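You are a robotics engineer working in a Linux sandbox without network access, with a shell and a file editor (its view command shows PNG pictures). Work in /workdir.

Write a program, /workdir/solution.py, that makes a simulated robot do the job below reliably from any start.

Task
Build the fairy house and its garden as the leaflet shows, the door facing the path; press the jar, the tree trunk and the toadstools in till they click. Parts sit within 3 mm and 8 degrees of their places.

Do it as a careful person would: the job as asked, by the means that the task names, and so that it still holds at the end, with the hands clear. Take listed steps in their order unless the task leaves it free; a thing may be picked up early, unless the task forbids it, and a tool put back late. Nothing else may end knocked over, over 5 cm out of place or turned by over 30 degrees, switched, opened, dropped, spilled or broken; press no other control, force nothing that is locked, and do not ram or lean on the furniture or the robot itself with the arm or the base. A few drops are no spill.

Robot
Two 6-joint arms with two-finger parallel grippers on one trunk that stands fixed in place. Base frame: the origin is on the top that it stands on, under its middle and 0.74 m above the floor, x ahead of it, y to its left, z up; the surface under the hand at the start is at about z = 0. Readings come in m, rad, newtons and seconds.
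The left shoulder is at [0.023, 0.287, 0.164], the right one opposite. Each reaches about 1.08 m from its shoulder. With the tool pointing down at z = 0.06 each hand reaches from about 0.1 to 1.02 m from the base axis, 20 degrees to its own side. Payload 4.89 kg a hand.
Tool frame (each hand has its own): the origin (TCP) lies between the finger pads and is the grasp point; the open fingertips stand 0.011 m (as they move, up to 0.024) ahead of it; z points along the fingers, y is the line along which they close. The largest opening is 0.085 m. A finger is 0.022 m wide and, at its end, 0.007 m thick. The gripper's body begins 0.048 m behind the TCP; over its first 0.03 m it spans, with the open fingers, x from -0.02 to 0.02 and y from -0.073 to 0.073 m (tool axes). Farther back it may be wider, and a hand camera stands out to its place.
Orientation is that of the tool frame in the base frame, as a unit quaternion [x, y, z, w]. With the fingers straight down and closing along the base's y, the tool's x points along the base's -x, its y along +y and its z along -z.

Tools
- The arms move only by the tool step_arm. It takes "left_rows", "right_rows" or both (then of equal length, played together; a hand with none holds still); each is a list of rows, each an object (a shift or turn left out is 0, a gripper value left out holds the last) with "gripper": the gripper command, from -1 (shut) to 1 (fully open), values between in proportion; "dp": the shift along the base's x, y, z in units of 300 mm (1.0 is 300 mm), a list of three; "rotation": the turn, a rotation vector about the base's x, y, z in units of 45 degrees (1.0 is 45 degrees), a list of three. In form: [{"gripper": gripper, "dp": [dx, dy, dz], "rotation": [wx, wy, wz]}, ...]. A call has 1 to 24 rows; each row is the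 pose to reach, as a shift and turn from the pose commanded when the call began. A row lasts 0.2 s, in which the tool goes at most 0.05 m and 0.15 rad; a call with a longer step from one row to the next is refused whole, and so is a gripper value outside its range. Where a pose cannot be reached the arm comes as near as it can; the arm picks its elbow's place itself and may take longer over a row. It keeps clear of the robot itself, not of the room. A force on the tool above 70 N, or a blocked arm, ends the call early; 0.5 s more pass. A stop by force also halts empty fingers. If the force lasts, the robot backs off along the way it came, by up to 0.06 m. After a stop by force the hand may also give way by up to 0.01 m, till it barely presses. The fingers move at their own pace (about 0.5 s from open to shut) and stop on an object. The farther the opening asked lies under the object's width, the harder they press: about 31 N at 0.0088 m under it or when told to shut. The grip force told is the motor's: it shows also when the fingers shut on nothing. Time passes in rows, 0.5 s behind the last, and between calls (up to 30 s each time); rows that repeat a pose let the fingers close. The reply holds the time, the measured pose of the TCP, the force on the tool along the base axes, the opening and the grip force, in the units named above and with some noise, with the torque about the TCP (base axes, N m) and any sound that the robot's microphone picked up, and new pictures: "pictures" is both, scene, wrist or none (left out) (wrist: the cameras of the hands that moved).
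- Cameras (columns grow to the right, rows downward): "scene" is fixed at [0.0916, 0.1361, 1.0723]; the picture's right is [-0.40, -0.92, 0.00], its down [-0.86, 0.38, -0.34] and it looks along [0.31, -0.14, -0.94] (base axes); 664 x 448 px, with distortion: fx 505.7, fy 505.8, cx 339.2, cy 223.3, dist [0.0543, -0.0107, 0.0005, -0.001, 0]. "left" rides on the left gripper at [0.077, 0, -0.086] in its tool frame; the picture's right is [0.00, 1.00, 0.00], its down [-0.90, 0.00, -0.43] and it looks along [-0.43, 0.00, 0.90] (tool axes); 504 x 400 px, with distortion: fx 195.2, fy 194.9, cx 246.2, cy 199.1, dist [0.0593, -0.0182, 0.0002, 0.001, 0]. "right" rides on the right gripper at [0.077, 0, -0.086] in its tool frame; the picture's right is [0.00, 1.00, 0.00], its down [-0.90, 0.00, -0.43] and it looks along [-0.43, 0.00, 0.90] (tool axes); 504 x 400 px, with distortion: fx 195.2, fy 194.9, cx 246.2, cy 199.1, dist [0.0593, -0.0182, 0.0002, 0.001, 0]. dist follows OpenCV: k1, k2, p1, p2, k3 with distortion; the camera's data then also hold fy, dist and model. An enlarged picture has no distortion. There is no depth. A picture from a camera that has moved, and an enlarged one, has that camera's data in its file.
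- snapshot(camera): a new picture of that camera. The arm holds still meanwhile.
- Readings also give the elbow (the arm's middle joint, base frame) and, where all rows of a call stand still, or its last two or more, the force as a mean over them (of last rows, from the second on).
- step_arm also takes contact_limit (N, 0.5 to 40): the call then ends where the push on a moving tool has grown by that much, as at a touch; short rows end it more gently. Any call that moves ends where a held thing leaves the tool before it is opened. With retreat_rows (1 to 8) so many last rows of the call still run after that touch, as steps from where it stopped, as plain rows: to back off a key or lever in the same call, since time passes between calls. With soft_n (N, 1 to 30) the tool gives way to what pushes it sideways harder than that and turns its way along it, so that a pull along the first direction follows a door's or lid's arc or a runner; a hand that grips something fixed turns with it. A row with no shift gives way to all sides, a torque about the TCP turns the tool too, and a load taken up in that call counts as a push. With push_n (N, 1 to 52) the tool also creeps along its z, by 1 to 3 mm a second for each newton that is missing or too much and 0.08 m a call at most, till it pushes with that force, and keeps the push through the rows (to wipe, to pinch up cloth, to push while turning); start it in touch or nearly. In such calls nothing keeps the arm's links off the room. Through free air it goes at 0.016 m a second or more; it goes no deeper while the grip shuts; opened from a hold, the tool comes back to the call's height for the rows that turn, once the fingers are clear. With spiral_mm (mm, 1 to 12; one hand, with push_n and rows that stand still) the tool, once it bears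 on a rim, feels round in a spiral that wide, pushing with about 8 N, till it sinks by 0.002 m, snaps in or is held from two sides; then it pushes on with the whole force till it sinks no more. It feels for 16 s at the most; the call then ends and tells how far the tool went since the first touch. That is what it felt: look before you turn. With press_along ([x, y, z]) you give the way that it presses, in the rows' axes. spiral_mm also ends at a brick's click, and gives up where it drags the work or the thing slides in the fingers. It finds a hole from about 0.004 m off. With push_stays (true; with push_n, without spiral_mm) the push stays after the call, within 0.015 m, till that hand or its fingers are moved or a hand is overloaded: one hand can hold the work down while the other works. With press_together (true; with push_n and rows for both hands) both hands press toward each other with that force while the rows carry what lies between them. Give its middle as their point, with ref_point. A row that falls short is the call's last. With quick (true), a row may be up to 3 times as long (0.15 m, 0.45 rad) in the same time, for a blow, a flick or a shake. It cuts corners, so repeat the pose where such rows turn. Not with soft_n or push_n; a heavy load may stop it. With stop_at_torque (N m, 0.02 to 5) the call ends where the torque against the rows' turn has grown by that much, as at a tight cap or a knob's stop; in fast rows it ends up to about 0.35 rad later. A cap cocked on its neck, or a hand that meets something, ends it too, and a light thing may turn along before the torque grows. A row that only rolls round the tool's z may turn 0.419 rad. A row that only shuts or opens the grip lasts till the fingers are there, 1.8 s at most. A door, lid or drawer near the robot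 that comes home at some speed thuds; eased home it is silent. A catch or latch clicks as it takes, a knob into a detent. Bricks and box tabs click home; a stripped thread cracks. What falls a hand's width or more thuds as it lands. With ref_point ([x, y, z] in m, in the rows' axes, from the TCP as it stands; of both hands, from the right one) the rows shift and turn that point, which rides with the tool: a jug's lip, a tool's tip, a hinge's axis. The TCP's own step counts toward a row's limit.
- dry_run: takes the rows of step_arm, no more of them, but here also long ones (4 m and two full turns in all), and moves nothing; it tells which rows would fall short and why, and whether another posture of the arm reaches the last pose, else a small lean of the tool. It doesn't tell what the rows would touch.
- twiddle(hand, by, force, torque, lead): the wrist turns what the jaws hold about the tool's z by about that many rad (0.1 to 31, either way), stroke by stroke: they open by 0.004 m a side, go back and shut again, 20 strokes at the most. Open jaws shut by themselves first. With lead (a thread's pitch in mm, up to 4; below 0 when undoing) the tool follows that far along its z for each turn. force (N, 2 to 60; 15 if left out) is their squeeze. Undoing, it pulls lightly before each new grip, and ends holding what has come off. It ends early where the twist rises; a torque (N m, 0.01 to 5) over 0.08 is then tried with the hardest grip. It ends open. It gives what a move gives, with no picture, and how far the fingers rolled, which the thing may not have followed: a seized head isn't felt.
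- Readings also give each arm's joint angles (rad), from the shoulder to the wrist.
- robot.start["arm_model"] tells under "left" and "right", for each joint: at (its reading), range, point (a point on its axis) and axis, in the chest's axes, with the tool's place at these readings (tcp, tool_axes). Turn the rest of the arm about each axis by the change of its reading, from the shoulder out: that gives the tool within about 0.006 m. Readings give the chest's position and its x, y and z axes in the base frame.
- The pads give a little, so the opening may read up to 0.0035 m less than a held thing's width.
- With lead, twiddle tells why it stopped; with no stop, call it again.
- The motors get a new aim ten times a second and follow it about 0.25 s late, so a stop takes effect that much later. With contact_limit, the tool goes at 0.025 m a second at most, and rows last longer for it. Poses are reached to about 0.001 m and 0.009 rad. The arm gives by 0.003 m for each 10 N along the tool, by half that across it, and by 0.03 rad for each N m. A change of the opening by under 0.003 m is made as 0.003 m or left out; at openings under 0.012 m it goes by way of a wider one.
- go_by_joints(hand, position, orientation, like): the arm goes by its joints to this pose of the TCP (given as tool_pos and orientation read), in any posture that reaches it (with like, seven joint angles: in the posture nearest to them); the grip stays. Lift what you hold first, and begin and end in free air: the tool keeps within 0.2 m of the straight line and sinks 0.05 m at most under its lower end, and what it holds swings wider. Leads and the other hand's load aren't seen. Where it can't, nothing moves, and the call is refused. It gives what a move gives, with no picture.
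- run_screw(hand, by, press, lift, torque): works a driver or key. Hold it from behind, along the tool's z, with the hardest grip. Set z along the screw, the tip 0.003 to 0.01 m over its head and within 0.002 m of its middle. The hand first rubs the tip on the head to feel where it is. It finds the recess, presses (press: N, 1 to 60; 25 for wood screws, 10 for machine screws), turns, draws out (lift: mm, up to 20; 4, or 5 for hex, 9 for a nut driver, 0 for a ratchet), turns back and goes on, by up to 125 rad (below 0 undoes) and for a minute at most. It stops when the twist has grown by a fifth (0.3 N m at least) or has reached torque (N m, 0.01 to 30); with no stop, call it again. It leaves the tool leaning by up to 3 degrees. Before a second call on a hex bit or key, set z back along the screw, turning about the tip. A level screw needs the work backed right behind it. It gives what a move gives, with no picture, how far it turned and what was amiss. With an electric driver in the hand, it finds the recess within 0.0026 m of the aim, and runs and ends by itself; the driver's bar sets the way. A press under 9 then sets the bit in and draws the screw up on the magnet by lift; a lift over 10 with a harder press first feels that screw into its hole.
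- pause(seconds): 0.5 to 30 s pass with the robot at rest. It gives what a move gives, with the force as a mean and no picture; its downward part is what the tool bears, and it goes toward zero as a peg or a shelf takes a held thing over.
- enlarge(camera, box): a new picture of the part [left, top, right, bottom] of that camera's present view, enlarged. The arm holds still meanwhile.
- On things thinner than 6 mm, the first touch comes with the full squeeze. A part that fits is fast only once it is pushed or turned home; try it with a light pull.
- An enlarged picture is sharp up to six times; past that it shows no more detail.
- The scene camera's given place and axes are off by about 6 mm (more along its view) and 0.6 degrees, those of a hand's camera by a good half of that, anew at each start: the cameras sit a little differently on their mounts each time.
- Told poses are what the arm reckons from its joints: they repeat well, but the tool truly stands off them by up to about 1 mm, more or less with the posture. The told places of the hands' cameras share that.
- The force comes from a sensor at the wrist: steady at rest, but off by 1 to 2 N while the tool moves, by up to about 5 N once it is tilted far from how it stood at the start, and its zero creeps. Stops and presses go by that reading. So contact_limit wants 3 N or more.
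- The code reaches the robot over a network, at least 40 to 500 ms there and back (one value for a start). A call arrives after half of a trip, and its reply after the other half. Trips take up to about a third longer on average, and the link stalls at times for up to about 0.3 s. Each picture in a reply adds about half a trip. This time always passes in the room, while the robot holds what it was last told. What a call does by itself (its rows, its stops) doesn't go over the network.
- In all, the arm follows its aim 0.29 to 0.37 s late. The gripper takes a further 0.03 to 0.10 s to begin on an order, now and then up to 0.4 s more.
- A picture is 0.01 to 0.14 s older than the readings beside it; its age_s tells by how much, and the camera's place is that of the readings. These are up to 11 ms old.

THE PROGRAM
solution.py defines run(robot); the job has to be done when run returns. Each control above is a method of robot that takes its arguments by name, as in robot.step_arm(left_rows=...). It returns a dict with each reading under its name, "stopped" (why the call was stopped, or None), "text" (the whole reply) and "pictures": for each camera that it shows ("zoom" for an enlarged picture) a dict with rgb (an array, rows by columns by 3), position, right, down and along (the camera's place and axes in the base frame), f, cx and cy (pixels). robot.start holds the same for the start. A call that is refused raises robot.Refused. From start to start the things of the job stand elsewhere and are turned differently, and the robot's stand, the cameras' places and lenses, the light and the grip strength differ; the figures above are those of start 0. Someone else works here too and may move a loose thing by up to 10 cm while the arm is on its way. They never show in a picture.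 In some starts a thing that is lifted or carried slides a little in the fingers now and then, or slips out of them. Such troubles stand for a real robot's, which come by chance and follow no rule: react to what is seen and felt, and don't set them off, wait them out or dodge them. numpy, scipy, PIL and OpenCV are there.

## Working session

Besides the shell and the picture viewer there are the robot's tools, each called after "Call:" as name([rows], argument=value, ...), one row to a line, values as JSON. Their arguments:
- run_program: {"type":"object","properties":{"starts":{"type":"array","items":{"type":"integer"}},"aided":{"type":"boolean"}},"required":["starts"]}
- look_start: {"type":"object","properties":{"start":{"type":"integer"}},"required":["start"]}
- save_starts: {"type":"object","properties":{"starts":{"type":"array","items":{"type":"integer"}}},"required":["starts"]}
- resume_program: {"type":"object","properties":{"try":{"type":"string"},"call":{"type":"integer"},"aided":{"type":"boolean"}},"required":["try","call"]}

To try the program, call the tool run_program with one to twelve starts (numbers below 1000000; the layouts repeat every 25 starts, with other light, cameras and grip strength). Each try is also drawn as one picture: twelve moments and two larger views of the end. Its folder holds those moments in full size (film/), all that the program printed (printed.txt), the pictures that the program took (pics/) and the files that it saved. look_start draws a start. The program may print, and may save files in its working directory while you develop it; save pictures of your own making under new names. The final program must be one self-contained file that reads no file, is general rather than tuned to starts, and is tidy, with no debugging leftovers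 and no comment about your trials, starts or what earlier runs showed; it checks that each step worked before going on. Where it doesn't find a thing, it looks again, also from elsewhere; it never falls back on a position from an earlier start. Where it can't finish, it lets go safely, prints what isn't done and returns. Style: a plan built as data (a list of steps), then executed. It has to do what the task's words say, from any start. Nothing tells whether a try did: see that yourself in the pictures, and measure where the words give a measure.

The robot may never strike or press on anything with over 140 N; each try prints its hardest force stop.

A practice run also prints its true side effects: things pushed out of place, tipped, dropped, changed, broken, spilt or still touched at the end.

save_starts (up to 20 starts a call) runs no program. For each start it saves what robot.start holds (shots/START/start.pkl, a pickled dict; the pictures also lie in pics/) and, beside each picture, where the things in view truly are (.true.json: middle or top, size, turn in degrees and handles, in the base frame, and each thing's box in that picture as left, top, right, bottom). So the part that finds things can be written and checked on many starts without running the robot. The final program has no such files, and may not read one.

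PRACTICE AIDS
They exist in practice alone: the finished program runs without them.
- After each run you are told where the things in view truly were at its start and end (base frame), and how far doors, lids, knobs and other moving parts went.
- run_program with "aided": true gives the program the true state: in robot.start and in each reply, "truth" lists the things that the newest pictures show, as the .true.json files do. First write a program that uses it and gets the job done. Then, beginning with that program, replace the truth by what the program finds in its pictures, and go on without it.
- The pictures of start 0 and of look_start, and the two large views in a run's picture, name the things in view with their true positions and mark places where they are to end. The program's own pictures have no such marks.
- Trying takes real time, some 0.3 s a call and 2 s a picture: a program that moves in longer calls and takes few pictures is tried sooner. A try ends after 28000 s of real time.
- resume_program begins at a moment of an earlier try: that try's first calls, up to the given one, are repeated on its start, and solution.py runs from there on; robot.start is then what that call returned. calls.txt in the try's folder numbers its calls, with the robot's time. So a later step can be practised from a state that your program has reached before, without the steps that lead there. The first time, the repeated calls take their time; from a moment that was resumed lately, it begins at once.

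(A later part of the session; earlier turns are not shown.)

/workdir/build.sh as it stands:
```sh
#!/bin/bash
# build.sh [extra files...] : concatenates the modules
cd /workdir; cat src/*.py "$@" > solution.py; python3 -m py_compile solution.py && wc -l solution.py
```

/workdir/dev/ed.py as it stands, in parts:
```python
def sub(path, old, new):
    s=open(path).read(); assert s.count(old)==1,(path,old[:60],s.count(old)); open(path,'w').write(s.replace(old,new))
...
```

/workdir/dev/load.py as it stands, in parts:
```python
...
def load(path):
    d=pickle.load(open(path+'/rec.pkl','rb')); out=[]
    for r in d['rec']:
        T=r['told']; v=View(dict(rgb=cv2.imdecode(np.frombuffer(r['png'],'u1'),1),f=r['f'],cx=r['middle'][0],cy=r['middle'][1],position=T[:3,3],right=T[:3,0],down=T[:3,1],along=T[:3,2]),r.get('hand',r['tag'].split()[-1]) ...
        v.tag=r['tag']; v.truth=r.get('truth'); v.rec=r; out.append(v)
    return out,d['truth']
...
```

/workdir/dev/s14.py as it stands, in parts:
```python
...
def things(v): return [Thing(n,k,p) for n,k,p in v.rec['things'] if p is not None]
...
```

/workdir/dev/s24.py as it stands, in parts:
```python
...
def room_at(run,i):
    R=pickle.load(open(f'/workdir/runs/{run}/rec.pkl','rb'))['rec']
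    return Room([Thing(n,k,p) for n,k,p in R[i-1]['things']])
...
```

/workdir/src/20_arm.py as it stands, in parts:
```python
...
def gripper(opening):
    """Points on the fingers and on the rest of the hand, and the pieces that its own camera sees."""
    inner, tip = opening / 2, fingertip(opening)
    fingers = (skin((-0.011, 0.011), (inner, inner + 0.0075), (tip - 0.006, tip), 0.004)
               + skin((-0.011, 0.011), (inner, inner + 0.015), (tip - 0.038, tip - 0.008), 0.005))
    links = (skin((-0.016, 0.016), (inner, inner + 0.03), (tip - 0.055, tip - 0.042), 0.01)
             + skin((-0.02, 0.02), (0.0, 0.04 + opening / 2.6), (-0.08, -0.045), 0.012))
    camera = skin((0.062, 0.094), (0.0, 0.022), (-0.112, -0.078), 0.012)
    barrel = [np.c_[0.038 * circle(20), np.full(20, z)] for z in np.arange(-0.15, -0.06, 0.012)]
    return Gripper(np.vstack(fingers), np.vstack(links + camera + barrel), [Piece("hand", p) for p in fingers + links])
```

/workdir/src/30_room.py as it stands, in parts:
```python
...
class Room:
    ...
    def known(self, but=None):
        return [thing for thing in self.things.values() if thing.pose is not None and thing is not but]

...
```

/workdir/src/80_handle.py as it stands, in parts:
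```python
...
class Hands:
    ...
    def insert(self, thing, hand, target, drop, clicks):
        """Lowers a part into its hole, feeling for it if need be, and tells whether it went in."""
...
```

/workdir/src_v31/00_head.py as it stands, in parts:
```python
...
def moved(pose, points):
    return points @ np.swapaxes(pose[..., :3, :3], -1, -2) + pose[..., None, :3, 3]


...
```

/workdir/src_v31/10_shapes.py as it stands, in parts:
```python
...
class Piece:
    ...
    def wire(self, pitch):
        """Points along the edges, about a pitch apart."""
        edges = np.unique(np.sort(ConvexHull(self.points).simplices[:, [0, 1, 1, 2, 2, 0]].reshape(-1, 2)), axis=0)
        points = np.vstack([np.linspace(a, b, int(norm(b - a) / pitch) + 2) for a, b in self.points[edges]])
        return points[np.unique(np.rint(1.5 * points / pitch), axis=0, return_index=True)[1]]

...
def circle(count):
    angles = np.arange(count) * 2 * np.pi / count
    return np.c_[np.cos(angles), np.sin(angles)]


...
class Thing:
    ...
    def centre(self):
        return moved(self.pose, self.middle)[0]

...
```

View /workdir/dev/a.png

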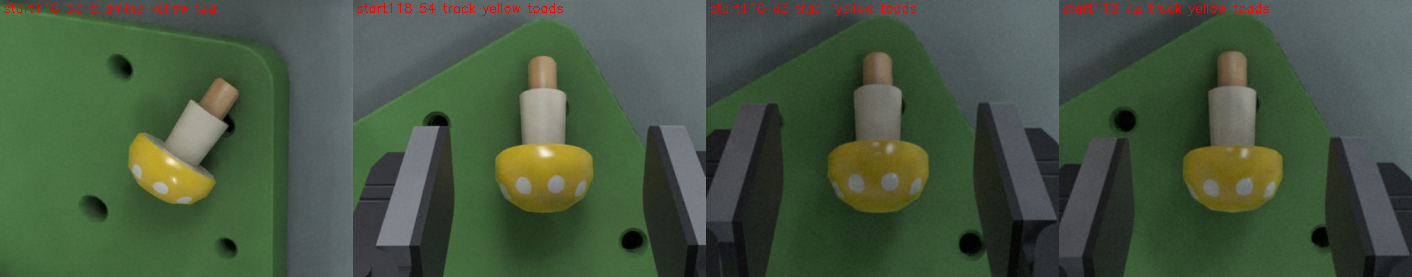

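```bash
cd /workdir/dev; grep -n '"jar":' -A4 ../src/10_shapes.py; cat > s66.py <<'E'
from s24 import *
np.set_printoptions(linewidth=200,suppress=True)
R=pickle.load(open('/workdir/runs/031_start118/rec.pkl','rb'))['rec']
room=room_at('031_start118',54); jar=room.things['jar']; print(jar.centre,jar.top,[t for t in R[53]['truth'] if 'jar' in t['name']])
P=moved(jar.pose,np.vstack([p.wire(.002) for p in jar.pieces if p.faces is None]))
for pic,ts in ((54,[(278.3,-120,56.4),(276.7,-120.5,57.3),(278.7,-121.2,57.4)]),(63,[(276.9,-124.1,61.9),(275.2,-123.3,62.2),(278,-125.3,62.1)]),(72,[None])):
  for t in ts:
    T=R[pic-1]['tool'].copy()
    if t: T[:3,3]=np.array(t)/1000
    else: T[2,3]=0.054
    L=moved(inv(T),P)*1000; L=L[(L[:,2]<-40)]
    r=np.hypot(L[:,0],L[:,1]); print(pic,T[:3,3].round(3),'min radial',L[r.argmin()].round(0),r.min().round(1),'max x',L[L[:,0].argmax()].round(0),'most back',L[L[:,2].argmin()].round(0))
for t in room.known(): print(t.name,t.centre.round(3),end='; ')
E
python3 s66.py; grep -v hunch ../runs/027_start88/log.txt | grep -B8 -m1 "fingers met" | cut -c1-150
```

```text
108:    "jar": [lathe("cream", (29, 15), (29, 75.5)), spot("white", 29, 75.5), spot("white", 29, 15, faces=-UP),
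109-            lathe("glass", (25, 0), (25, 15)), lathe("glass", (29, 75.5), (27, 78))],
110-    "yellow toadstool": toadstool("yellow"),
111-    "red toadstool": toadstool("red"),
112-    "trunk": [peg(4), lathe("bark", (8.5, 11), (6.5, 51)), lathe("peg", (3, 51), (3, 70), (2.2, 71))],
[ 0.35843577 -0.04614387  0.06062948] [ 0.35843577 -0.04614387  0.09962948] [{'name': 'cottage jar', 'centre': [0.358, -0.046, 0.061], 'size': [0.058, 0.058, 0.078], 'yaw': -89.0, 'tilt': 0, 'foot_top_z': [0.022, 0.1]}]
54 [ 0.278 -0.12   0.056] min radial [-45. -20. -76.] 49.2 max x [-42. -34. -74.] most back [ -88.  -34. -106.]
54 [ 0.277 -0.12   0.057] min radial [-46. -21. -76.] 51.0 max x [-43. -36. -74.] most back [ -90.  -35. -105.]
54 [ 0.279 -0.121  0.057] min radial [-46. -19. -75.] 49.9 max x [-43. -34. -74.] most back [ -89.  -33. -105.]
63 [ 0.277 -0.124  0.062] min radial [-48. -20. -76.] 51.5 max x [-45. -34. -74.] most back [ -89.  -34. -108.]
63 [ 0.275 -0.123  0.062] min radial [-48. -21. -76.] 52.5 max x [-45. -36. -74.] most back [ -89.  -36. -108.]
63 [ 0.278 -0.125  0.062] min radial [-48. -20. -76.] 51.4 max x [-45. -33. -74.] most back [ -90.  -32. -108.]
72 [ 0.277 -0.124  0.054] min radial [-53. -23. -74.] 57.9 max x [-51. -34. -73.] most back [-100.  -34. -101.]
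slab [ 0.328 -0.047  0.016]; leaflet [ 0.563 -0.067  0.133]; left board [0.312 0.212 0.009]; right board [ 0.315 -0.316  0.009]; candle [ 0.358 -0.047  0.047]; jar [ 0.358 -0.046  0.061]; yellow toadstool [ 0.269 -0.138  0.033]; front red toadstool [ 0.34  -0.316  0.028]; back red toadstool [ 0.349 -0.201  0.012]; tree trunk [0.327 0.142 0.042]; tree crown [0.261 0.27  0.036]; bird [0.292 0.217 0.024]; roof [0.374 0.26  0.042]; chimney pot [0.227 0.338 0.007]; left side fence [ 0.28  -0.363  0.029]; left front fence [ 0.28  -0.268  0.029]; right front fence [ 0.225 -0.268  0.029]; right side fence [ 0.225 -0.363  0.029]; arch [ 0.4   -0.315  0.04 ];  290.3   press 40 8.3: 63.2 63.2/-1,-1,8 62.9/-2,-2,11 58.8/1,-0,7 SNAP 58.7/-2,-2,12 58.8/0,-0,0 drift [0.1, 0.0]
 298.4 examine yellow toadstool pic 45 0.83 [469.9, 40.4, 32.5] tilt 0 dir 11 yaw 18 True | err [0.9, -0.6, 0.5] true tilt 1 yaw 107.0
 298.4 BUILT yellow toadstool [0.4, -0.0, 0.3] 0.0 cpu 93
 303.5 examine front red toadstool pic 47 0.70 [438.1, -52.1, 10.5] tilt 72 dir 150 yaw -118 True | err [1.1, -0.1, 0.5] true tilt 73 yaw 12.0
 303.5 PLAN front red toadstool #172 right cost 8.6 w 22 open 30/36 lean 34/34 to [240.0, 53.8, 10.1] tilt 72 dir 90 yaw -178 
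 316.5 track front red toadstool pic 48 sup 0.93 moved [-0.6, 1.4, 0.0] | err [0.5, 1.3, 0.5] true tilt 73 yaw 12.0
 321.0    #177 {'contact_limit': 4.5} [426.2, -34.0, 38.2] [-1.0, -2.0, 0.9] 0.0304  in row 13 (right hand): touch; the commanded pose now lies on the
 321.0   lower short 3.0
 321.0   ! pick_up the fingers met something on their way to the front red toadstool
```

```bash
cd /workdir; python3 - <<'E'
import sys; sys.path.insert(0,'dev')
from ed import sub
sub('src/20_arm.py','''    barrel = [np.c_[0.038 * circle(20), np.full(20, z)] for z in np.arange(-0.15, -0.06, 0.012)]''','''    barrel = [np.c_[0.044 * circle(24), np.full(24, z)] for z in np.linspace(-0.15, -0.078, 7)]''')
E
awk 'length>120' src/*.py; ./build.sh dev/rec.py; cd dev; (OPENBLAS_NUM_THREADS=1 timeout 500 python3 fake.py 2 > fk0.txt 2>&1 &  OPENBLAS_NUM_THREADS=1 timeout 500 python3 fake.py 13 > fk1.txt 2>&1; wait); tail -n 8 fk0.txt fk1.txt | cut -c1-200
```

```text
2165 solution.py
==> fk0.txt <==
== start 2 19
The fairy house and its garden are built.
129 pictures, t 685.0999999999995 cpu 184
calls 316

==> fk1.txt <==
== start 13 19
bird: the fingers closed to 19 mm on the bird, which is not as planned; trying again
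bird: the fingers closed to 19 mm on the bird, which is not as planned; trying again
The fairy house and its garden are built.
162 pictures, t 932.999999999999 cpu 232
calls 428
```

```bash
cd /workdir; grep -h "PLAN bird" dev/fk/*13*/log.txt 2>/dev/null | cut -c1-140 | tail -6; ls dev/fk | head; ./build.sh dev/rec.py
```

```text
 450.7 PLAN bird #287 left cost 1.1 w 14 open 28/28 lean 17/20 to [420.0, 294.2, 26.3] tilt 84 dir 90 yaw 171 
 495.0 PLAN bird #314 left cost 1.1 w 14 open 28/28 lean 17/20 to [420.0, 294.2, 26.3] tilt 84 dir 90 yaw 171 
 547.6 PLAN bird #342 left cost 1.3 w 14 open 28/28 lean 10/13 to [420.0, 294.2, 26.3] tilt 84 dir 90 yaw 171 
 579.8 PLAN bird #362 left cost 6.4 w 14 open 28/28 lean 2/82 to [391.0, 14.0, 106.0] tilt 0 dir -53 yaw 134 SEAT
 618.1 PLAN bird #389 left cost 0.8 w 16 open 30/30 lean 7/7 to [390.8, 14.4, 106.0] tilt 0 dir -66 yaw 89 SEAT
0
1
13
2
21
8
2165 solution.py
```

Call:
run_program(starts=[139,143,140,127,138,146,141,134,133,135,131,128], aided=true)

```text
start 139: the program ran to its end; ended at 1081 s after 586 calls; force stops 0; side effects: none; picture: runs/037_start139/film.png
truly, at the start (base frame, m): garden slab middle [0.332, 0.059, 0.016], turned -91.0 degrees; small electric candle middle [0.215, 0.219, 0.037], turned 90.0 degrees; spotted roof middle [0.35, 0.361, 0.043], turned 91.0 degrees; chimney pot middle [0.211, 0.436, 0.008], turned 174.0 degrees; tree crown middle [0.238, 0.371, 0.037], turned 91.0 degrees; little bird middle [0.27, 0.318, 0.024], turned -89.0 degrees; picket fence middle [0.175, -0.168, 0.029], turned -90.0 degrees; picket fence middle [0.175, -0.262, 0.029], turned -90.0 degrees; picket fence middle [0.23, -0.168, 0.029], turned -90.0 degrees; picket fence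 middle [0.23, -0.262, 0.029], turned -90.0 degrees; garden arch middle [0.35, -0.215, 0.042], turned -90.0 degrees; cottage jar middle [0.364, 0.269, 0.057], turned -54.0 degrees; tree trunk middle [0.305, 0.243, 0.043], turned 91.0 degrees; toadstool middle [0.238, -0.342, 0.01], turned -64.0 degrees; toadstool middle [0.366, -0.348, 0.01], turned -46.0 degrees; toadstool middle [0.241, -0.1, 0.01], turned -152.0 degrees
truly, at the end (base frame, m): garden slab middle [0.332, 0.059, 0.016], turned -91.0 degrees; small electric candle middle [0.362, 0.059, 0.047], turned 73.0 degrees; spotted roof middle [0.362, 0.059, 0.117], turned 54.0 degrees; chimney pot middle [0.362, 0.059, 0.146], turned 16.0 degrees; tree crown middle [0.388, 0.144, 0.081], turned 66.0 degrees; little bird middle [0.389, 0.144, 0.106], turned -90.0 degrees; picket fence middle [0.316, -0.048, 0.033], turned 179.0 degrees; picket fence middle [0.263, -0.011, 0.033], turned -91.0 degrees; picket fence middle [0.266, 0.133, 0.033], turned -92.0 degrees; picket fence middle [0.321, 0.166, 0.033], turned -2.0 degrees; garden arch middle [0.264, 0.061, 0.046], turned -91.0 degrees; cottage jar middle [0.362, 0.058, 0.061], turned -90.0 degrees; tree trunk middle [0.388, 0.144, 0.047], turned 83.0 degrees; toadstool middle [0.383, -0.02, 0.032], turned 174.0 degrees; toadstool middle [0.309, 0.002, 0.032], turned -112.0 degrees; toadstool middle [0.312, 0.118, 0.032], turned -150.0 degrees
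The fairy house and its garden are built.
152 pictures, t 1080.5 cpu 205

start 143: the program ran to its end; ended at 1229 s after 700 calls; force stops 0; side effects: none; picture: runs/037_start143/film.png
truly, at the start (base frame, m): garden slab middle [0.328, -0.046, 0.016], turned -89.0 degrees; small electric candle middle [0.237, 0.152, 0.037], turned 91.0 degrees; spotted roof middle [0.373, 0.261, 0.043], turned 91.0 degrees; chimney pot middle [0.227, 0.339, 0.008], turned 167.0 degrees; tree crown middle [0.261, 0.27, 0.037], turned 91.0 degrees; little bird middle [0.292, 0.218, 0.024], turned -89.0 degrees; picket fence middle [0.225, -0.268, 0.029], turned -90.0 degrees; picket fence middle [0.225, -0.362, 0.029], turned -90.0 degrees; picket fence middle [0.28, -0.268, 0.029], turned -90.0 degrees; picket fence middle [0.28, -0.362, 0.029], turned -90.0 degrees; garden arch middle [0.4, -0.315, 0.042], turned -90.0 degrees; cottage jar middle [0.421, 0.163, 0.047], turned 154.0 degrees; tree trunk middle [0.327, 0.143, 0.043], turned 91.0 degrees; toadstool middle [0.349, -0.201, 0.01], turned -138.0 degrees; toadstool middle [0.34, -0.315, 0.028], turned 90.0 degrees; toadstool middle [0.295, -0.425, 0.01], turned 149.0 degrees
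truly, at the end (base frame, m): garden slab middle [0.328, -0.046, 0.016], turned -89.0 degrees; spotted roof middle [0.358, -0.046, 0.117], turned 49.0 degrees; chimney pot middle [0.358, -0.046, 0.146], turned 75.0 degrees; tree crown middle [0.381, 0.041, 0.081], turned 62.0 degrees; little bird middle [0.382, 0.041, 0.106], turned -89.0 degrees; picket fence middle [0.262, -0.119, 0.033], turned -89.0 degrees; picket fence middle [0.317, -0.154, 0.033], turned -179.0 degrees; picket fence middle [0.312, 0.061, 0.033], turned 1.0 degrees; picket fence middle [0.259, 0.025, 0.033], turned 91.0 degrees; garden arch middle [0.261, -0.047, 0.046], turned -89.0 degrees; cottage jar middle [0.358, -0.045, 0.061], turned -87.0 degrees; tree trunk middle [0.381, 0.041, 0.047], turned 78.0 degrees; toadstool middle [0.383, -0.123, 0.032], turned -150.0 degrees; toadstool middle [0.308, -0.104, 0.032], turned 123.0 degrees; toadstool middle [0.305, 0.011, 0.032], turned -169.0 degrees; yellow t-shirt middle [0.533, 0.52, 0.032], its own corners (two of the hem, then the upper outer ends) [[0.454, 0.515, 0.001], [0.526, 0.523, 0.001], [0.582, 0.421, 0.001], [0.478, 0.597, 0.001]], the middle of its top edge [0.617, 0.496, 0.005], 21% lying open
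yellow toadstool: the fingers closed to 17 mm on the yellow toadstool, which is not as planned; trying again
yellow toadstool: the fingers closed to 36 mm on the yellow toadstool, which is not as planned; trying again
yellow toadstool: the fingers closed to 43 mm on the yellow toadstool, which is not as planned; trying again
The fairy house and its garden are built.
179 pictures, t 1229.0 cpu 273

start 140: the program ran to its end; ended at 1203 s after 588 calls; force stops 0; side effects: none; picture: runs/037_start140/film.png
truly, at the start (base frame, m): garden slab middle [0.295, 0.0, 0.016], turned -90.0 degrees; small electric candle middle [0.19, 0.237, 0.037], turned -53.0 degrees; spotted roof middle [0.327, 0.312, 0.043], turned 90.0 degrees; chimney pot middle [0.233, 0.138, 0.008], turned 1.0 degrees; tree crown middle [0.215, 0.323, 0.037], turned 90.0 degrees; little bird middle [0.338, 0.413, 0.017], turned 73.0 degrees; picket fence middle [0.164, -0.207, 0.029], turned -90.0 degrees; picket fence middle [0.164, -0.301, 0.029], turned -90.0 degrees; picket fence middle [0.219, -0.207, 0.029], turned -90.0 degrees; picket fence middle [0.219, -0.301, 0.029], turned -90.0 degrees; garden arch middle [0.339, -0.255, 0.042], turned -90.0 degrees; cottage jar middle [0.367, 0.184, 0.047], turned 106.0 degrees; tree trunk middle [0.28, 0.195, 0.043], turned 90.0 degrees; toadstool middle [0.279, -0.192, 0.028], turned 90.0 degrees; toadstool middle [0.39, -0.274, 0.01], turned 50.0 degrees; toadstool middle [0.384, -0.146, 0.01], turned 88.0 degrees
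truly, at the end (base frame, m): garden slab middle [0.295, 0.0, 0.016], turned -90.0 degrees; small electric candle middle [0.325, 0.0, 0.047], turned -62.0 degrees; spotted roof middle [0.325, 0.0, 0.117], turned 28.0 degrees; chimney pot middle [0.325, -0.001, 0.146], turned -117.0 degrees; tree crown middle [0.349, 0.086, 0.081], turned 56.0 degrees; little bird middle [0.35, 0.086, 0.106], turned -90.0 degrees; picket fence middle [0.281, -0.107, 0.033], turned 180.0 degrees; picket fence middle [0.227, -0.072, 0.033], turned -90.0 degrees; picket fence middle [0.227, 0.072, 0.033], turned -90.0 degrees; picket fence middle [0.281, 0.107, 0.033], turned 0.0 degrees; garden arch middle [0.227, 0.0, 0.046], turned -90.0 degrees; cottage jar middle [0.325, 0.0, 0.061], turned -90.0 degrees; tree trunk middle [0.349, 0.086, 0.047], turned 82.0 degrees; toadstool middle [0.273, -0.058, 0.032], turned 104.0 degrees; toadstool middle [0.348, -0.078, 0.032], turned 176.0 degrees; toadstool middle [0.273, 0.058, 0.032], turned 44.0 degrees
The fairy house and its garden are built.
153 pictures, t 1202.9 cpu 215

start 127: the program ran to its end; ended at 1179 s after 656 calls; force stops 0; side effects: none; picture: runs/037_start127/film.png
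truly, at the start (base frame, m): garden slab middle [0.345, 0.0, 0.016], turned -90.0 degrees; small electric candle middle [0.266, 0.201, 0.037], turned 90.0 degrees; spotted roof middle [0.377, 0.312, 0.043], turned 90.0 degrees; chimney pot middle [0.22, 0.26, 0.022], turned 90.0 degrees; tree crown middle [0.265, 0.323, 0.037], turned 90.0 degrees; picket fence middle [0.225, -0.218, 0.029], turned -90.0 degrees; picket fence middle [0.225, -0.312, 0.029], turned -90.0 degrees; picket fence middle [0.28, -0.218, 0.029], turned -90.0 degrees; picket fence middle [0.28, -0.312, 0.029], turned -90.0 degrees; garden arch middle [0.4, -0.265, 0.042], turned -90.0 degrees; cottage jar middle [0.458, 0.117, 0.039], turned -76.0 degrees; tree trunk middle [0.33, 0.195, 0.043], turned 90.0 degrees; toadstool middle [0.34, -0.203, 0.028], turned 90.0 degrees; toadstool middle [0.4, -0.144, 0.01], turned 132.0 degrees; toadstool middle [0.323, -0.405, 0.01], turned -144.0 degrees; fairy house leaflet middle [0.602, 0.036, 0.133], turned -94.0 degrees
truly, at the end (base frame, m): garden slab middle [0.345, 0.0, 0.016], turned -90.0 degrees; spotted roof middle [0.375, 0.001, 0.117], turned 40.0 degrees; chimney pot middle [0.375, 0.001, 0.146], turned 75.0 degrees; tree crown middle [0.399, 0.086, 0.081], turned 55.0 degrees; little bird middle [0.4, 0.086, 0.106], turned -90.0 degrees; picket fence middle [0.277, -0.072, 0.033], turned -90.0 degrees; picket fence middle [0.331, -0.107, 0.033], turned 0.0 degrees; picket fence middle [0.277, 0.072, 0.033], turned -90.0 degrees; picket fence middle [0.331, 0.107, 0.033], turned 0.0 degrees; garden arch middle [0.277, 0.0, 0.046], turned -90.0 degrees; cottage jar middle [0.375, 0.0, 0.061], turned -88.0 degrees; tree trunk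 middle [0.399, 0.086, 0.047], turned 79.0 degrees; toadstool middle [0.323, -0.058, 0.032], turned 106.0 degrees; toadstool middle [0.398, -0.078, 0.032], turned -178.0 degrees; toadstool middle [0.323, 0.058, 0.032], turned -129.0 degrees; yellow t-shirt middle [0.533, 0.57, 0.032], its own corners (two of the hem, then the upper outer ends) [[0.454, 0.565, 0.001], [0.526, 0.573, 0.001], [0.582, 0.471, 0.001], [0.478, 0.647, 0.001]], the middle of its top edge [0.617, 0.546, 0.005], 21% lying open
bird: the fingers closed to 10 mm on the bird, which is not as planned; trying again
The fairy house and its garden are built.
162 pictures, t 1178.8 cpu 241

start 138: the program ran to its end; ended at 1372 s after 664 calls; force stops 0; side effects: none; picture: runs/037_start138/film.png
truly, at the start (base frame, m): garden slab middle [0.448, 0.099, 0.016], turned 89.0 degrees; small electric candle middle [0.237, 0.274, 0.037], turned 94.0 degrees; spotted roof middle [0.384, 0.414, 0.043], turned 91.0 degrees; chimney pot middle [0.329, 0.252, 0.015], turned -14.0 degrees; tree crown middle [0.272, 0.424, 0.037], turned 91.0 degrees; little bird middle [0.286, 0.485, 0.008], turned -146.0 degrees; picket fence middle [0.275, -0.118, 0.029], turned -90.0 degrees; picket fence middle [0.275, -0.212, 0.029], turned -90.0 degrees; picket fence middle [0.33, -0.118, 0.029], turned -90.0 degrees; picket fence middle [0.33, -0.212, 0.029], turned -90.0 degrees; garden arch middle [0.45, -0.165, 0.042], turned -90.0 degrees; cottage jar middle [0.434, 0.317, 0.047], turned 0.0 degrees; tree trunk middle [0.338, 0.296, 0.043], turned 91.0 degrees; toadstool middle [0.437, -0.052, 0.01], turned 12.0 degrees; toadstool middle [0.364, -0.326, 0.01], turned -38.0 degrees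; toadstool middle [0.39, -0.227, 0.028], turned 90.0 degrees
truly, at the end (base frame, m): garden slab middle [0.448, 0.099, 0.016], turned 89.0 degrees; spotted roof middle [0.418, 0.1, 0.117], turned 43.0 degrees; chimney pot middle [0.418, 0.1, 0.146], turned -27.0 degrees; tree crown middle [0.392, 0.014, 0.081], turned 32.0 degrees; little bird middle [0.391, 0.014, 0.106], turned 90.0 degrees; picket fence middle [0.464, 0.206, 0.033], turned 179.0 degrees; picket fence middle [0.517, 0.17, 0.033], turned -91.0 degrees; picket fence middle [0.515, 0.026, 0.033], turned -91.0 degrees; picket fence middle [0.46, -0.008, 0.033], turned -1.0 degrees; garden arch middle [0.516, 0.098, 0.046], turned -91.0 degrees; cottage jar middle [0.418, 0.1, 0.061], turned 90.0 degrees; tree trunk middle [0.392, 0.014, 0.047], turned 49.0 degrees; toadstool middle [0.471, 0.157, 0.032], turned 80.0 degrees; toadstool middle [0.397, 0.178, 0.032], turned 33.0 degrees; toadstool middle [0.469, 0.041, 0.032], turned 103.0 degrees; yellow t-shirt middle [0.583, 0.669, 0.032], its own corners (two of the hem, then the upper outer ends) [[0.504, 0.665, 0.001], [0.576, 0.673, 0.001], [0.632, 0.571, 0.001], [0.528, 0.746, 0.001]], the middle of its top edge [0.667, 0.646, 0.005], 21% lying open
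front red toadstool: the fingers closed to 17 mm on the front red toadstool, which is not as planned; trying again
The fairy house and its garden are built.
163 pictures, t 1372.0 cpu 234

start 146: the program ran to its end; ended at 1177 s after 607 calls; force stops 0; side effects: none; picture: runs/037_start146/film.png
truly, at the start (base frame, m): garden slab middle [0.4, 0.058, 0.016], turned -88.0 degrees; small electric candle middle [0.276, 0.216, 0.037], turned -89.0 degrees; spotted roof middle [0.426, 0.357, 0.043], turned 91.0 degrees; chimney pot middle [0.27, 0.302, 0.022], turned 91.0 degrees; tree crown middle [0.314, 0.366, 0.037], turned 91.0 degrees; little bird middle [0.366, 0.43, 0.009], turned -156.0 degrees; picket fence middle [0.263, -0.174, 0.029], turned -90.0 degrees; picket fence middle [0.263, -0.268, 0.029], turned -90.0 degrees; picket fence middle [0.318, -0.174, 0.029], turned -90.0 degrees; picket fence middle [0.318, -0.268, 0.029], turned -90.0 degrees; garden arch middle [0.438, -0.22, 0.042], turned -90.0 degrees; cottage jar middle [0.441, 0.266, 0.057], turned -54.0 degrees; tree trunk middle [0.382, 0.239, 0.043], turned 91.0 degrees; toadstool middle [0.317, -0.103, 0.01], turned -94.0 degrees; toadstool middle [0.464, -0.108, 0.01], turned -118.0 degrees; toadstool middle [0.461, -0.335, 0.01], turned -131.0 degrees
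truly, at the end (base frame, m): garden slab middle [0.4, 0.058, 0.016], turned -88.0 degrees; spotted roof middle [0.43, 0.058, 0.117], turned 46.0 degrees; chimney pot middle [0.429, 0.058, 0.146], turned 44.0 degrees; tree crown middle [0.451, 0.146, 0.081], turned 58.0 degrees; little bird middle [0.452, 0.146, 0.106], turned -88.0 degrees; picket fence middle [0.391, -0.05, 0.033], turned -178.0 degrees; picket fence middle [0.329, 0.127, 0.033], turned -88.0 degrees; picket fence middle [0.335, -0.017, 0.033], turned -88.0 degrees; picket fence middle [0.382, 0.164, 0.033], turned 2.0 degrees; garden arch middle [0.332, 0.055, 0.046], turned -88.0 degrees; cottage jar middle [0.43, 0.059, 0.061], turned -87.0 degrees; tree trunk middle [0.451, 0.146, 0.047], turned 87.0 degrees; toadstool middle [0.381, -0.001, 0.032], turned -159.0 degrees; toadstool middle [0.457, -0.018, 0.032], turned -127.0 degrees; toadstool middle [0.376, 0.115, 0.032], turned -127.0 degrees; yellow t-shirt middle [0.583, 0.619, 0.032], its own corners (two of the hem, then the upper outer ends) [[0.504, 0.615, 0.001], [0.576, 0.623, 0.001], [0.632, 0.521, 0.001], [0.528, 0.696, 0.001]], the middle of its top edge [0.667, 0.596, 0.005], 21% lying open
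The fairy house and its garden are built.
149 pictures, t 1177.2 cpu 216

start 141: the program ran to its end; ended at 1097 s after 622 calls; force stops 0; side effects: none; picture: runs/037_start141/film.png
truly, at the start (base frame, m): garden slab middle [0.276, 0.004, 0.016], turned -92.0 degrees; small electric candle middle [0.185, 0.182, 0.037], turned 161.0 degrees; spotted roof middle [0.327, 0.312, 0.043], turned 90.0 degrees; chimney pot middle [0.318, 0.154, 0.015], turned -32.0 degrees; tree crown middle [0.215, 0.323, 0.037], turned 90.0 degrees; little bird middle [0.229, 0.374, 0.017], turned -156.0 degrees; picket fence middle [0.175, -0.218, 0.029], turned -90.0 degrees; picket fence middle [0.175, -0.312, 0.029], turned -90.0 degrees; picket fence middle [0.23, -0.218, 0.029], turned -90.0 degrees; picket fence middle [0.23, -0.312, 0.029], turned -90.0 degrees; garden arch middle [0.35, -0.265, 0.042], turned -90.0 degrees; cottage jar middle [0.429, 0.22, 0.029], turned -7.0 degrees; tree trunk middle [0.28, 0.195, 0.043], turned 90.0 degrees; toadstool middle [0.52, -0.313, 0.01], turned 40.0 degrees; toadstool middle [0.4, -0.256, 0.016], turned -5.0 degrees; toadstool middle [0.269, -0.144, 0.01], turned 133.0 degrees
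truly, at the end (base frame, m): garden slab middle [0.276, 0.004, 0.016], turned -93.0 degrees; small electric candle middle [0.306, 0.003, 0.047], turned 146.0 degrees; spotted roof middle [0.306, 0.003, 0.117], turned 37.0 degrees; chimney pot middle [0.306, 0.003, 0.146], turned -49.0 degrees; tree crown middle [0.334, 0.088, 0.081], turned 64.0 degrees; little bird middle [0.335, 0.087, 0.106], turned -92.0 degrees; picket fence middle [0.257, -0.103, 0.033], turned -2.0 degrees; picket fence middle [0.267, 0.111, 0.033], turned -2.0 degrees; picket fence middle [0.205, -0.065, 0.033], turned -93.0 degrees; picket fence middle [0.211, 0.079, 0.033], turned 87.0 degrees; garden arch middle [0.208, 0.007, 0.046], turned -92.0 degrees; cottage jar middle [0.306, 0.003, 0.061], turned -92.0 degrees; tree trunk middle [0.333, 0.087, 0.047], turned 77.0 degrees; toadstool middle [0.325, -0.076, 0.032], turned -174.0 degrees; toadstool middle [0.251, -0.053, 0.032], turned -28.0 degrees; toadstool middle [0.256, 0.063, 0.032], turned 52.0 degrees
The fairy house and its garden are built.
154 pictures, t 1096.6 cpu 223

start 134: the program ran to its end; ended at 1147 s after 688 calls; force stops 0; side effects: none; picture: runs/037_start134/film.png
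truly, at the start (base frame, m): garden slab middle [0.365, -0.058, 0.016], turned -85.0 degrees; small electric candle middle [0.243, 0.191, 0.037], turned 87.0 degrees; spotted roof middle [0.377, 0.262, 0.043], turned 90.0 degrees; chimney pot middle [0.23, 0.089, 0.008], turned -18.0 degrees; tree crown middle [0.265, 0.273, 0.037], turned 90.0 degrees; picket fence middle [0.225, -0.268, 0.029], turned -90.0 degrees; picket fence middle [0.225, -0.362, 0.029], turned -90.0 degrees; picket fence middle [0.28, -0.268, 0.029], turned -90.0 degrees; picket fence middle [0.28, -0.362, 0.029], turned -90.0 degrees; garden arch middle [0.4, -0.315, 0.042], turned -90.0 degrees; cottage jar middle [0.486, 0.17, 0.029], turned -2.0 degrees; tree trunk middle [0.33, 0.145, 0.043], turned 90.0 degrees; toadstool middle [0.54, -0.333, 0.01], turned 49.0 degrees; toadstool middle [0.34, -0.315, 0.028], turned 90.0 degrees; toadstool middle [0.451, -0.347, 0.01], turned -72.0 degrees; fairy house leaflet middle [0.607, -0.049, 0.133], turned -90.0 degrees
truly, at the end (base frame, m): garden slab middle [0.365, -0.058, 0.016], turned -85.0 degrees; spotted roof middle [0.395, -0.055, 0.117], turned 49.0 degrees; chimney pot middle [0.395, -0.055, 0.146], turned -70.0 degrees; tree crown middle [0.412, 0.032, 0.081], turned 57.0 degrees; little bird middle [0.413, 0.032, 0.106], turned -86.0 degrees; picket fence middle [0.303, -0.136, 0.033], turned -85.0 degrees; picket fence middle [0.359, -0.166, 0.033], turned -175.0 degrees; picket fence middle [0.292, 0.008, 0.033], turned -85.0 degrees; picket fence middle [0.343, 0.047, 0.033], turned 5.0 degrees; garden arch middle [0.297, -0.064, 0.046], turned -86.0 degrees; cottage jar middle [0.395, -0.056, 0.061], turned -84.0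 degrees; tree trunk middle [0.412, 0.032, 0.047], turned 79.0 degrees; toadstool middle [0.424, -0.132, 0.032], turned -168.0 degrees; toadstool middle [0.348, -0.118, 0.032], turned 121.0 degrees; toadstool middle [0.338, -0.002, 0.032], turned -132.0 degrees; yellow t-shirt middle [0.533, 0.519, 0.032], its own corners (two of the hem, then the upper outer ends) [[0.454, 0.515, 0.001], [0.526, 0.523, 0.001], [0.582, 0.421, 0.001], [0.478, 0.596, 0.001]], the middle of its top edge [0.617, 0.496, 0.005], 21% lying open
The fairy house and its garden are built.
176 pictures, t 1147.2 cpu 277

start 133: the program ran to its end; ended at 1259 s after 669 calls; force stops 0; side effects: none; picture: runs/037_start133/film.png
truly, at the start (base frame, m): garden slab middle [0.395, 0.15, 0.016], turned -90.0 degrees; small electric candle middle [0.331, 0.403, 0.037], turned 10.0 degrees; spotted roof middle [0.434, 0.477, 0.043], turned 82.0 degrees; chimney pot middle [0.34, 0.324, 0.008], turned 172.0 degrees; tree crown middle [0.325, 0.503, 0.037], turned 82.0 degrees; little bird middle [0.348, 0.446, 0.024], turned -98.0 degrees; picket fence middle [0.275, -0.068, 0.029], turned -90.0 degrees; picket fence middle [0.275, -0.162, 0.029], turned -90.0 degrees; picket fence middle [0.33, -0.068, 0.029], turned -90.0 degrees; picket fence middle [0.33, -0.162, 0.029], turned -90.0 degrees; garden arch middle [0.45, -0.115, 0.042], turned -90.0 degrees; cottage jar middle [0.457, 0.335, 0.047], turned 131.0 degrees; tree trunk middle [0.371, 0.367, 0.043], turned 82.0 degrees; toadstool middle [0.361, 0.015, 0.022], turned 67.0 degrees; toadstool middle [0.495, -0.046, 0.01], turned -68.0 degrees; toadstool middle [0.399, -0.233, 0.01], turned -122.0 degrees
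truly, at the end (base frame, m): garden slab middle [0.395, 0.15, 0.016], turned -90.0 degrees; spotted roof middle [0.425, 0.15, 0.117], turned 33.0 degrees; chimney pot middle [0.425, 0.15, 0.146], turned -125.0 degrees; tree crown middle [0.449, 0.236, 0.081], turned 37.0 degrees; little bird middle [0.45, 0.236, 0.106], turned -90.0 degrees; picket fence middle [0.327, 0.078, 0.033], turned -90.0 degrees; picket fence middle [0.381, 0.043, 0.033], turned 0.0 degrees; picket fence middle [0.381, 0.257, 0.033], turned 0.0 degrees; picket fence middle [0.327, 0.222, 0.033], turned -90.0 degrees; garden arch middle [0.327, 0.15, 0.046], turned -90.0 degrees; cottage jar middle [0.425, 0.15, 0.061], turned -90.0 degrees; tree trunk middle [0.449, 0.236, 0.047], turned 64.0 degrees; toadstool middle [0.448, 0.072, 0.032], turned 48.0 degrees; toadstool middle [0.373, 0.092, 0.032], turned -58.0 degrees; toadstool middle [0.373, 0.208, 0.032], turned -110.0 degrees; house board middle [0.366, 0.439, 0.009], turned -98.0 degrees
front red toadstool: the fingers closed to 16 mm on the front red toadstool, which is not as planned; trying again
front red toadstool: stopped in row 3 (right hand): the held thing left the tool; the commanded pose is now the measured one; trying again
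The fairy house and its garden are built.
166 pictures, t 1258.6 cpu 365

start 135: the program ran to its end; ended at 1109 s after 624 calls; force stops 0; side effects: none; picture: runs/037_start135/film.png
truly, at the start (base frame, m): garden slab middle [0.345, -0.05, 0.016], turned -90.0 degrees; small electric candle middle [0.21, 0.148, 0.037], turned 58.0 degrees; spotted roof middle [0.377, 0.262, 0.043], turned 90.0 degrees; chimney pot middle [0.285, 0.327, 0.015], turned 162.0 degrees; tree crown middle [0.265, 0.273, 0.037], turned 90.0 degrees; little bird middle [0.295, 0.103, 0.017], turned 113.0 degrees; picket fence middle [0.225, -0.268, 0.029], turned -90.0 degrees; picket fence middle [0.225, -0.362, 0.029], turned -90.0 degrees; picket fence middle [0.28, -0.268, 0.029], turned -90.0 degrees; picket fence middle [0.28, -0.362, 0.029], turned -90.0 degrees; garden arch middle [0.4, -0.315, 0.042], turned -90.0 degrees; cottage jar middle [0.402, 0.117, 0.047], turned -40.0 degrees; tree trunk middle [0.33, 0.145, 0.043], turned 90.0 degrees; toadstool middle [0.289, -0.435, 0.01], turned 35.0 degrees; toadstool middle [0.327, -0.199, 0.016], turned 85.0 degrees; toadstool middle [0.485, -0.372, 0.01], turned -27.0 degrees
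truly, at the end (base frame, m): garden slab middle [0.345, -0.05, 0.016], turned -90.0 degrees; spotted roof middle [0.375, -0.05, 0.117], turned 62.0 degrees; chimney pot middle [0.374, -0.051, 0.146], turned 100.0 degrees; tree crown middle [0.399, 0.036, 0.081], turned 57.0 degrees; little bird middle [0.4, 0.036, 0.106], turned -89.0 degrees; picket fence middle [0.277, 0.022, 0.033], turned -90.0 degrees; picket fence middle [0.331, -0.157, 0.033], turned 180.0 degrees; picket fence middle [0.331, 0.057, 0.033], turned 0.0 degrees; picket fence middle [0.277, -0.122, 0.033], turned -90.0 degrees; garden arch middle [0.277, -0.05, 0.046], turned -90.0 degrees; cottage jar middle [0.375, -0.05, 0.061], turned -84.0 degrees; tree trunk middle [0.399, 0.036, 0.047], turned 76.0 degrees; toadstool middle [0.398, -0.128, 0.032], turned -33.0 degrees; toadstool middle [0.323, -0.108, 0.032], turned -166.0 degrees; toadstool middle [0.323, 0.008, 0.032], turned 89.0 degrees; yellow t-shirt middle [0.533, 0.52, 0.032], its own corners (two of the hem, then the upper outer ends) [[0.454, 0.515, 0.001], [0.526, 0.523, 0.001], [0.582, 0.421, 0.001], [0.478, 0.597, 0.001]], the middle of its top edge [0.617, 0.496, 0.005], 21% lying open
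The fairy house and its garden are built.
158 pictures, t 1109.4 cpu 242

start 131: the program ran to its end; ended at 1092 s after 610 calls; force stops 0; side effects: none; picture: runs/037_start131/film.png
truly, at the start (base frame, m): garden slab middle [0.393, 0.175, 0.016], turned -91.0 degrees; small electric candle middle [0.322, 0.42, 0.037], turned 158.0 degrees; spotted roof middle [0.419, 0.476, 0.043], turned 90.0 degrees; chimney pot middle [0.262, 0.424, 0.022], turned 90.0 degrees; tree crown middle [0.307, 0.487, 0.037], turned 90.0 degrees; little bird middle [0.498, 0.448, 0.017], turned 25.0 degrees; picket fence middle [0.275, -0.068, 0.029], turned -90.0 degrees; picket fence middle [0.275, -0.162, 0.029], turned -90.0 degrees; picket fence middle [0.33, -0.068, 0.029], turned -90.0 degrees; picket fence middle [0.33, -0.162, 0.029], turned -90.0 degrees; garden arch middle [0.45, -0.115, 0.042], turned -90.0 degrees; cottage jar middle [0.452, 0.377, 0.047], turned 33.0 degrees; tree trunk middle [0.372, 0.359, 0.043], turned 90.0 degrees; toadstool middle [0.385, 0.029, 0.021], turned 90.0 degrees; toadstool middle [0.3, -0.251, 0.01], turned -147.0 degrees; toadstool middle [0.512, -0.109, 0.01], turned 45.0 degrees
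truly, at the end (base frame, m): garden slab middle [0.393, 0.175, 0.016], turned -91.0 degrees; spotted roof middle [0.423, 0.175, 0.117], turned 45.0 degrees; chimney pot middle [0.424, 0.175, 0.146], turned 54.0 degrees; tree crown middle [0.45, 0.26, 0.081], turned 39.0 degrees; little bird middle [0.451, 0.26, 0.106], turned -91.0 degrees; picket fence middle [0.376, 0.068, 0.033], turned 179.0 degrees; picket fence middle [0.324, 0.104, 0.033], turned -92.0 degrees; picket fence middle [0.382, 0.282, 0.033], turned -1.0 degrees; picket fence middle [0.327, 0.249, 0.033], turned -91.0 degrees; garden arch middle [0.325, 0.176, 0.046], turned -91.0 degrees; cottage jar middle [0.423, 0.174, 0.061], turned -91.0 degrees; tree trunk middle [0.449, 0.26, 0.047], turned 72.0 degrees; toadstool middle [0.444, 0.096, 0.032], turned 5.0 degrees; toadstool middle [0.37, 0.117, 0.032], turned -106.0 degrees; toadstool middle [0.373, 0.234, 0.032], turned -170.0 degrees; house board middle [0.357, 0.429, 0.009], turned -90.0 degrees
The fairy house and its garden are built.
152 pictures, t 1091.8 cpu 241

start 128: the program ran to its end; ended at 1072 s after 633 calls; force stops 0; side effects: none; picture: runs/037_start128/film.png
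truly, at the start (base frame, m): garden slab middle [0.395, 0.1, 0.016], turned -90.0 degrees; small electric candle middle [0.333, 0.294, 0.037], turned -156.0 degrees; spotted roof middle [0.424, 0.42, 0.043], turned 93.0 degrees; chimney pot middle [0.271, 0.36, 0.022], turned 93.0 degrees; tree crown middle [0.312, 0.425, 0.037], turned 93.0 degrees; little bird middle [0.346, 0.374, 0.024], turned -87.0 degrees; picket fence middle [0.27, -0.118, 0.029], turned -93.0 degrees; picket fence middle [0.264, -0.212, 0.029], turned -93.0 degrees; picket fence middle [0.325, -0.122, 0.029], turned -93.0 degrees; picket fence middle [0.319, -0.215, 0.029], turned -93.0 degrees; garden arch middle [0.442, -0.175, 0.042], turned -93.0 degrees; cottage jar middle [0.517, 0.275, 0.028], turned -40.0 degrees; tree trunk middle [0.384, 0.301, 0.043], turned 93.0 degrees; toadstool middle [0.316, -0.054, 0.017], turned 136.0 degrees; toadstool middle [0.506, -0.128, 0.01], turned 33.0 degrees; toadstool middle [0.509, -0.212, 0.01], turned -83.0 degrees
truly, at the end (base frame, m): garden slab middle [0.395, 0.1, 0.016], turned -90.0 degrees; small electric candle middle [0.425, 0.101, 0.047], turned 169.0 degrees; spotted roof middle [0.425, 0.1, 0.117], turned 42.0 degrees; chimney pot middle [0.425, 0.1, 0.146], turned 63.0 degrees; tree crown middle [0.449, 0.186, 0.081], turned 52.0 degrees; little bird middle [0.45, 0.186, 0.106], turned -90.0 degrees; picket fence middle [0.381, -0.007, 0.033], turned -180.0 degrees; picket fence middle [0.327, 0.028, 0.033], turned -91.0 degrees; picket fence middle [0.327, 0.172, 0.033], turned -90.0 degrees; picket fence middle [0.381, 0.207, 0.033], turned 0.0 degrees; garden arch middle [0.327, 0.1, 0.046], turned -90.0 degrees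; cottage jar middle [0.425, 0.099, 0.061], turned -92.0 degrees; tree trunk middle [0.449, 0.186, 0.047], turned 78.0 degrees; toadstool middle [0.448, 0.022, 0.032], turned -167.0 degrees; toadstool middle [0.373, 0.042, 0.032], turned 167.0 degrees; toadstool middle [0.373, 0.158, 0.032], turned 16.0 degrees
The fairy house and its garden are built.
151 pictures, t 1071.7 cpu 214
```

```bash
cd /workdir; ./build.sh; cd dev; python3 s40.py 037 | cut -c1-220; grep -v hunch ../runs/037_start135/log.txt | grep -E "jar|press|SNAP" | head -24 | cut -c1-190
```

```text
2075 solution.py
start127 [0.345, 0.0, 0.016] -90.0 candle [-1.0, 0.0] t0; roof [-1.0, 0.0] t0; pot [-1.0, 0.0] t0; bird [0.0, 0.0] t0 y0; jar [0.0, 0.0] t0 y2
start128 [0.395, 0.1, 0.016] -90.0 candle [-1.0, -0.0] t0; bird [0.0, 0.0] t0 y0; jar [1.0, -0.0] t0 y-2
start131 [0.393, 0.175, 0.016] -91.0 pot [-0.5, 1.0] t0; crown [0.0, 1.5] t0; bird [0.0, 1.5] t0 y0; fence [0.3, -1.1] t0; fence [0.2, 1.1] t0; fence [-0.8, 0.7] t0; jar [0.5, 0.0] t0 y0; toadstool [-0.6, 1.0] t1
start133 [0.395, 0.15, 0.016] -90.0 bird [0.0, 0.0] t0 y0; jar [0.0, -0.0] t0 y0
start134 [0.365, -0.058, 0.016] -85.0 bird [0.5, 0.7] t0 y-1; fence [0.1, -1.4] t0; fence [-0.1, 1.0] t0; fence [0.5, 1.2] t0; jar [0.6, 0.1] t0 y1; toadstool [0.9, -0.7] t1
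start135 [0.345, -0.05, 0.016] -90.0 pot [1.0, -1.0] t0; bird [0.0, 0.0] t0 y1; jar [0.0, 0.0] t0 y6
start138 [0.448, 0.099, 0.016] 89.0 bird [0.0, 0.5] t0 y1; jar [0.5, 0.0] t0 y1
start139 [0.332, 0.059, 0.016] -91.0 bird [0.0, 0.5] t0 y1; fence [-0.8, 0.7] t0; fence [0.2, 1.1] t0; jar [0.5, 0.0] t0 y1; toadstool [-0.6, 1.0] t0
start140 [0.295, 0.0, 0.016] -90.0 pot [1.0, 0.0] t0; bird [0.0, 0.0] t0 y0; jar [0.0, 0.0] t0 y0
start141 [0.276, 0.004, 0.016] -93.0 crown [-0.9, -0.5] t0; bird [0.0, -0.4] t0 y1; fence [0.8, 0.6] t0; fence [0.6, 0.7] t0; fence [0.5, -0.8] t0; jar [-0.6, 0.0] t0 y1; trunk [0.1, -1.4] t0; toadstool [0.1, -1.1] t0
start143 [0.328, -0.046, 0.016] -89.0 bird [-0.0, 0.5] t0 y0; fence [0.8, 1.1] t0; arch [-0.2, 1.0] t0; jar [-0.5, 0.0] t0 y2; toadstool [-0.4, 1.0] t1
start146 [0.4, 0.058, 0.016] -88.0 candle [-1.0, 0.1] t0; roof [1.0, -0.0] t0; pot [1.0, -1.0] t0; bird [-0.1, 0.0] t0 y0; fence [0.6, 1.2] t0; jar [0.0, 0.0] t0 y1; toadstool [0.3, 1.0] t1; toadstool [-0.1, 1.3] t0
  82.5 mapped jar [390.0, 118.8, 47.2] tilt 90 dir -6 yaw 84
 163.6 examine jar pic 27 0.71 [400.7, 92.5, 38.3] tilt 89 dir -180 yaw 90 False | err [0.7, -1.5, 0.3] true tilt 90 yaw -90.0
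 163.6 PLAN jar #75 left cost 2.9 w 58 open 72/72 lean 29/60 to [180.0, 9.4, 39.0] tilt 0 dir 0 yaw 150 
 169.3 track jar pic 28 sup 0.69 moved [-1.6, 2.2, 0.0] | err [-0.9, 0.6, 0.3] true tilt 90 yaw -90.0
 211.6 examine jar pic 34 0.69 [179.6, 7.8, 39.0] tilt 0 dir -5 yaw 149 False | err [-0.4, -0.2, 0.0] true tilt 0 yaw -6.0
 211.6 PLAN jar #103 left cost 0.2 w 58 open 72/72 lean 8/8 to [180.0, -35.6, 39.0] tilt 0 dir 0 yaw 150 
 218.2 track jar pic 35 sup 0.67 moved [-0.2, -0.9, 0.1] | err [-0.6, -1.0, 0.1] true tilt 0 yaw -6.0
 254.1 examine jar pic 39 0.66 [180.3, -34.9, 39.7] tilt 0 dir -104 yaw -14 True | err [0.3, 0.1, 0.7] true tilt 0 yaw -5.0
 254.1 PLAN jar #126 left cost 0.4 w 58 open 72/72 lean 7/8 to [374.3, -50.6, 61.0] tilt 0 dir 25 yaw -90 SEAT
 258.8 track jar pic 40 sup 0.72 moved [-1.2, 0.1, 0.0] | err [-0.9, 0.1, 0.7] true tilt 0 yaw -5.0
 272.5 in_hand jar pic 41 sup 0.63 foot moved [0.4, 0.7, 1.0] rot 1 belief | err [-0.7, -0.2, 0.2]  seen | err [-0.2, 0.2, 1.3] true tilt 0 yaw -82.0
 282.5   press 40 5.4: 98.6 98.5/-1,1,6 98.4/-2,2,11 98.2/-2,-0,18 96.8/-2,2,20 SNAP 96.8/-1,0,2 drift [-0.2, 0.0]
 305.2 examine jar pic 46 0.61 [374.6, -49.8, 62.2] tilt 0 dir -100 yaw -82 True | err [-0.4, 0.2, 1.2] true tilt 0 yaw -82.0
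 313.1 ADJUST jar #163 left cost 0.0 w 58 open 72/72 lean 0/0 to [374.0, -50.3, 61.0] tilt 0 dir 35 yaw -90 
 318.6 track jar pic 50 sup 0.66 moved [-0.2, 0.1, 0.1] | err [-0.6, 0.3, 1.3] true tilt 0 yaw -82.0
 348.9 examine jar pic 54 0.62 [374.7, -50.0, 62.1] tilt 0 dir -118 yaw -84 True | err [-0.3, 0.0, 1.1] true tilt 0 yaw -84.0
 348.9 BUILT jar [0.7, 0.3, 1.1] 5.5 cpu 121
 387.6   press 9 9.3: 64.1 63.4/-1,-1,3 62.2/-0,-1,6 61.3/0,-0,9 61.4/1,-0,-0 drift [0.3, 0.2]
 392.4   press 40 9.6: 61.4 61.3/2,-2,5 60.9/1,-1,11 57.0/0,1,6 SNAP 56.8/1,-0,11 56.8/3,-2,-0 drift [0.2, 0.0]
 481.7   press 9 8.4: 64.3 62.3/1,0,4 61.5/0,0,7 60.7/-1,-1,10 60.8/2,3,1 drift [0.0, -0.4]
 485.6   press 40 7.9: 60.8 60.8/-0,1,7 59.8/-0,-0,13 56.2/0,0,9 SNAP 56.2/2,3,1 drift [0.1, 0.2]
 562.9   press 9 10.4: 61.2 59.9/1,1,2 58.4/2,2,6 56.6/2,-0,6 55.2/0,-1,11 55.3/0,0,1 drift [0.7, 0.2]
 566.8   press 40 7.5: 55.3 55.3/-2,0,9 52.7/2,-0,6 51.1/-1,-0,11 SNAP 51.2/-0,-0,1 drift [0.2, 0.1]
 613.1   press 9 7.4: 79.4 79.5/-1,-0,2 78.4/1,-1,6 77.5/1,-0,10 78.0/1,-1,-1 drift [0.6, -0.7]
```

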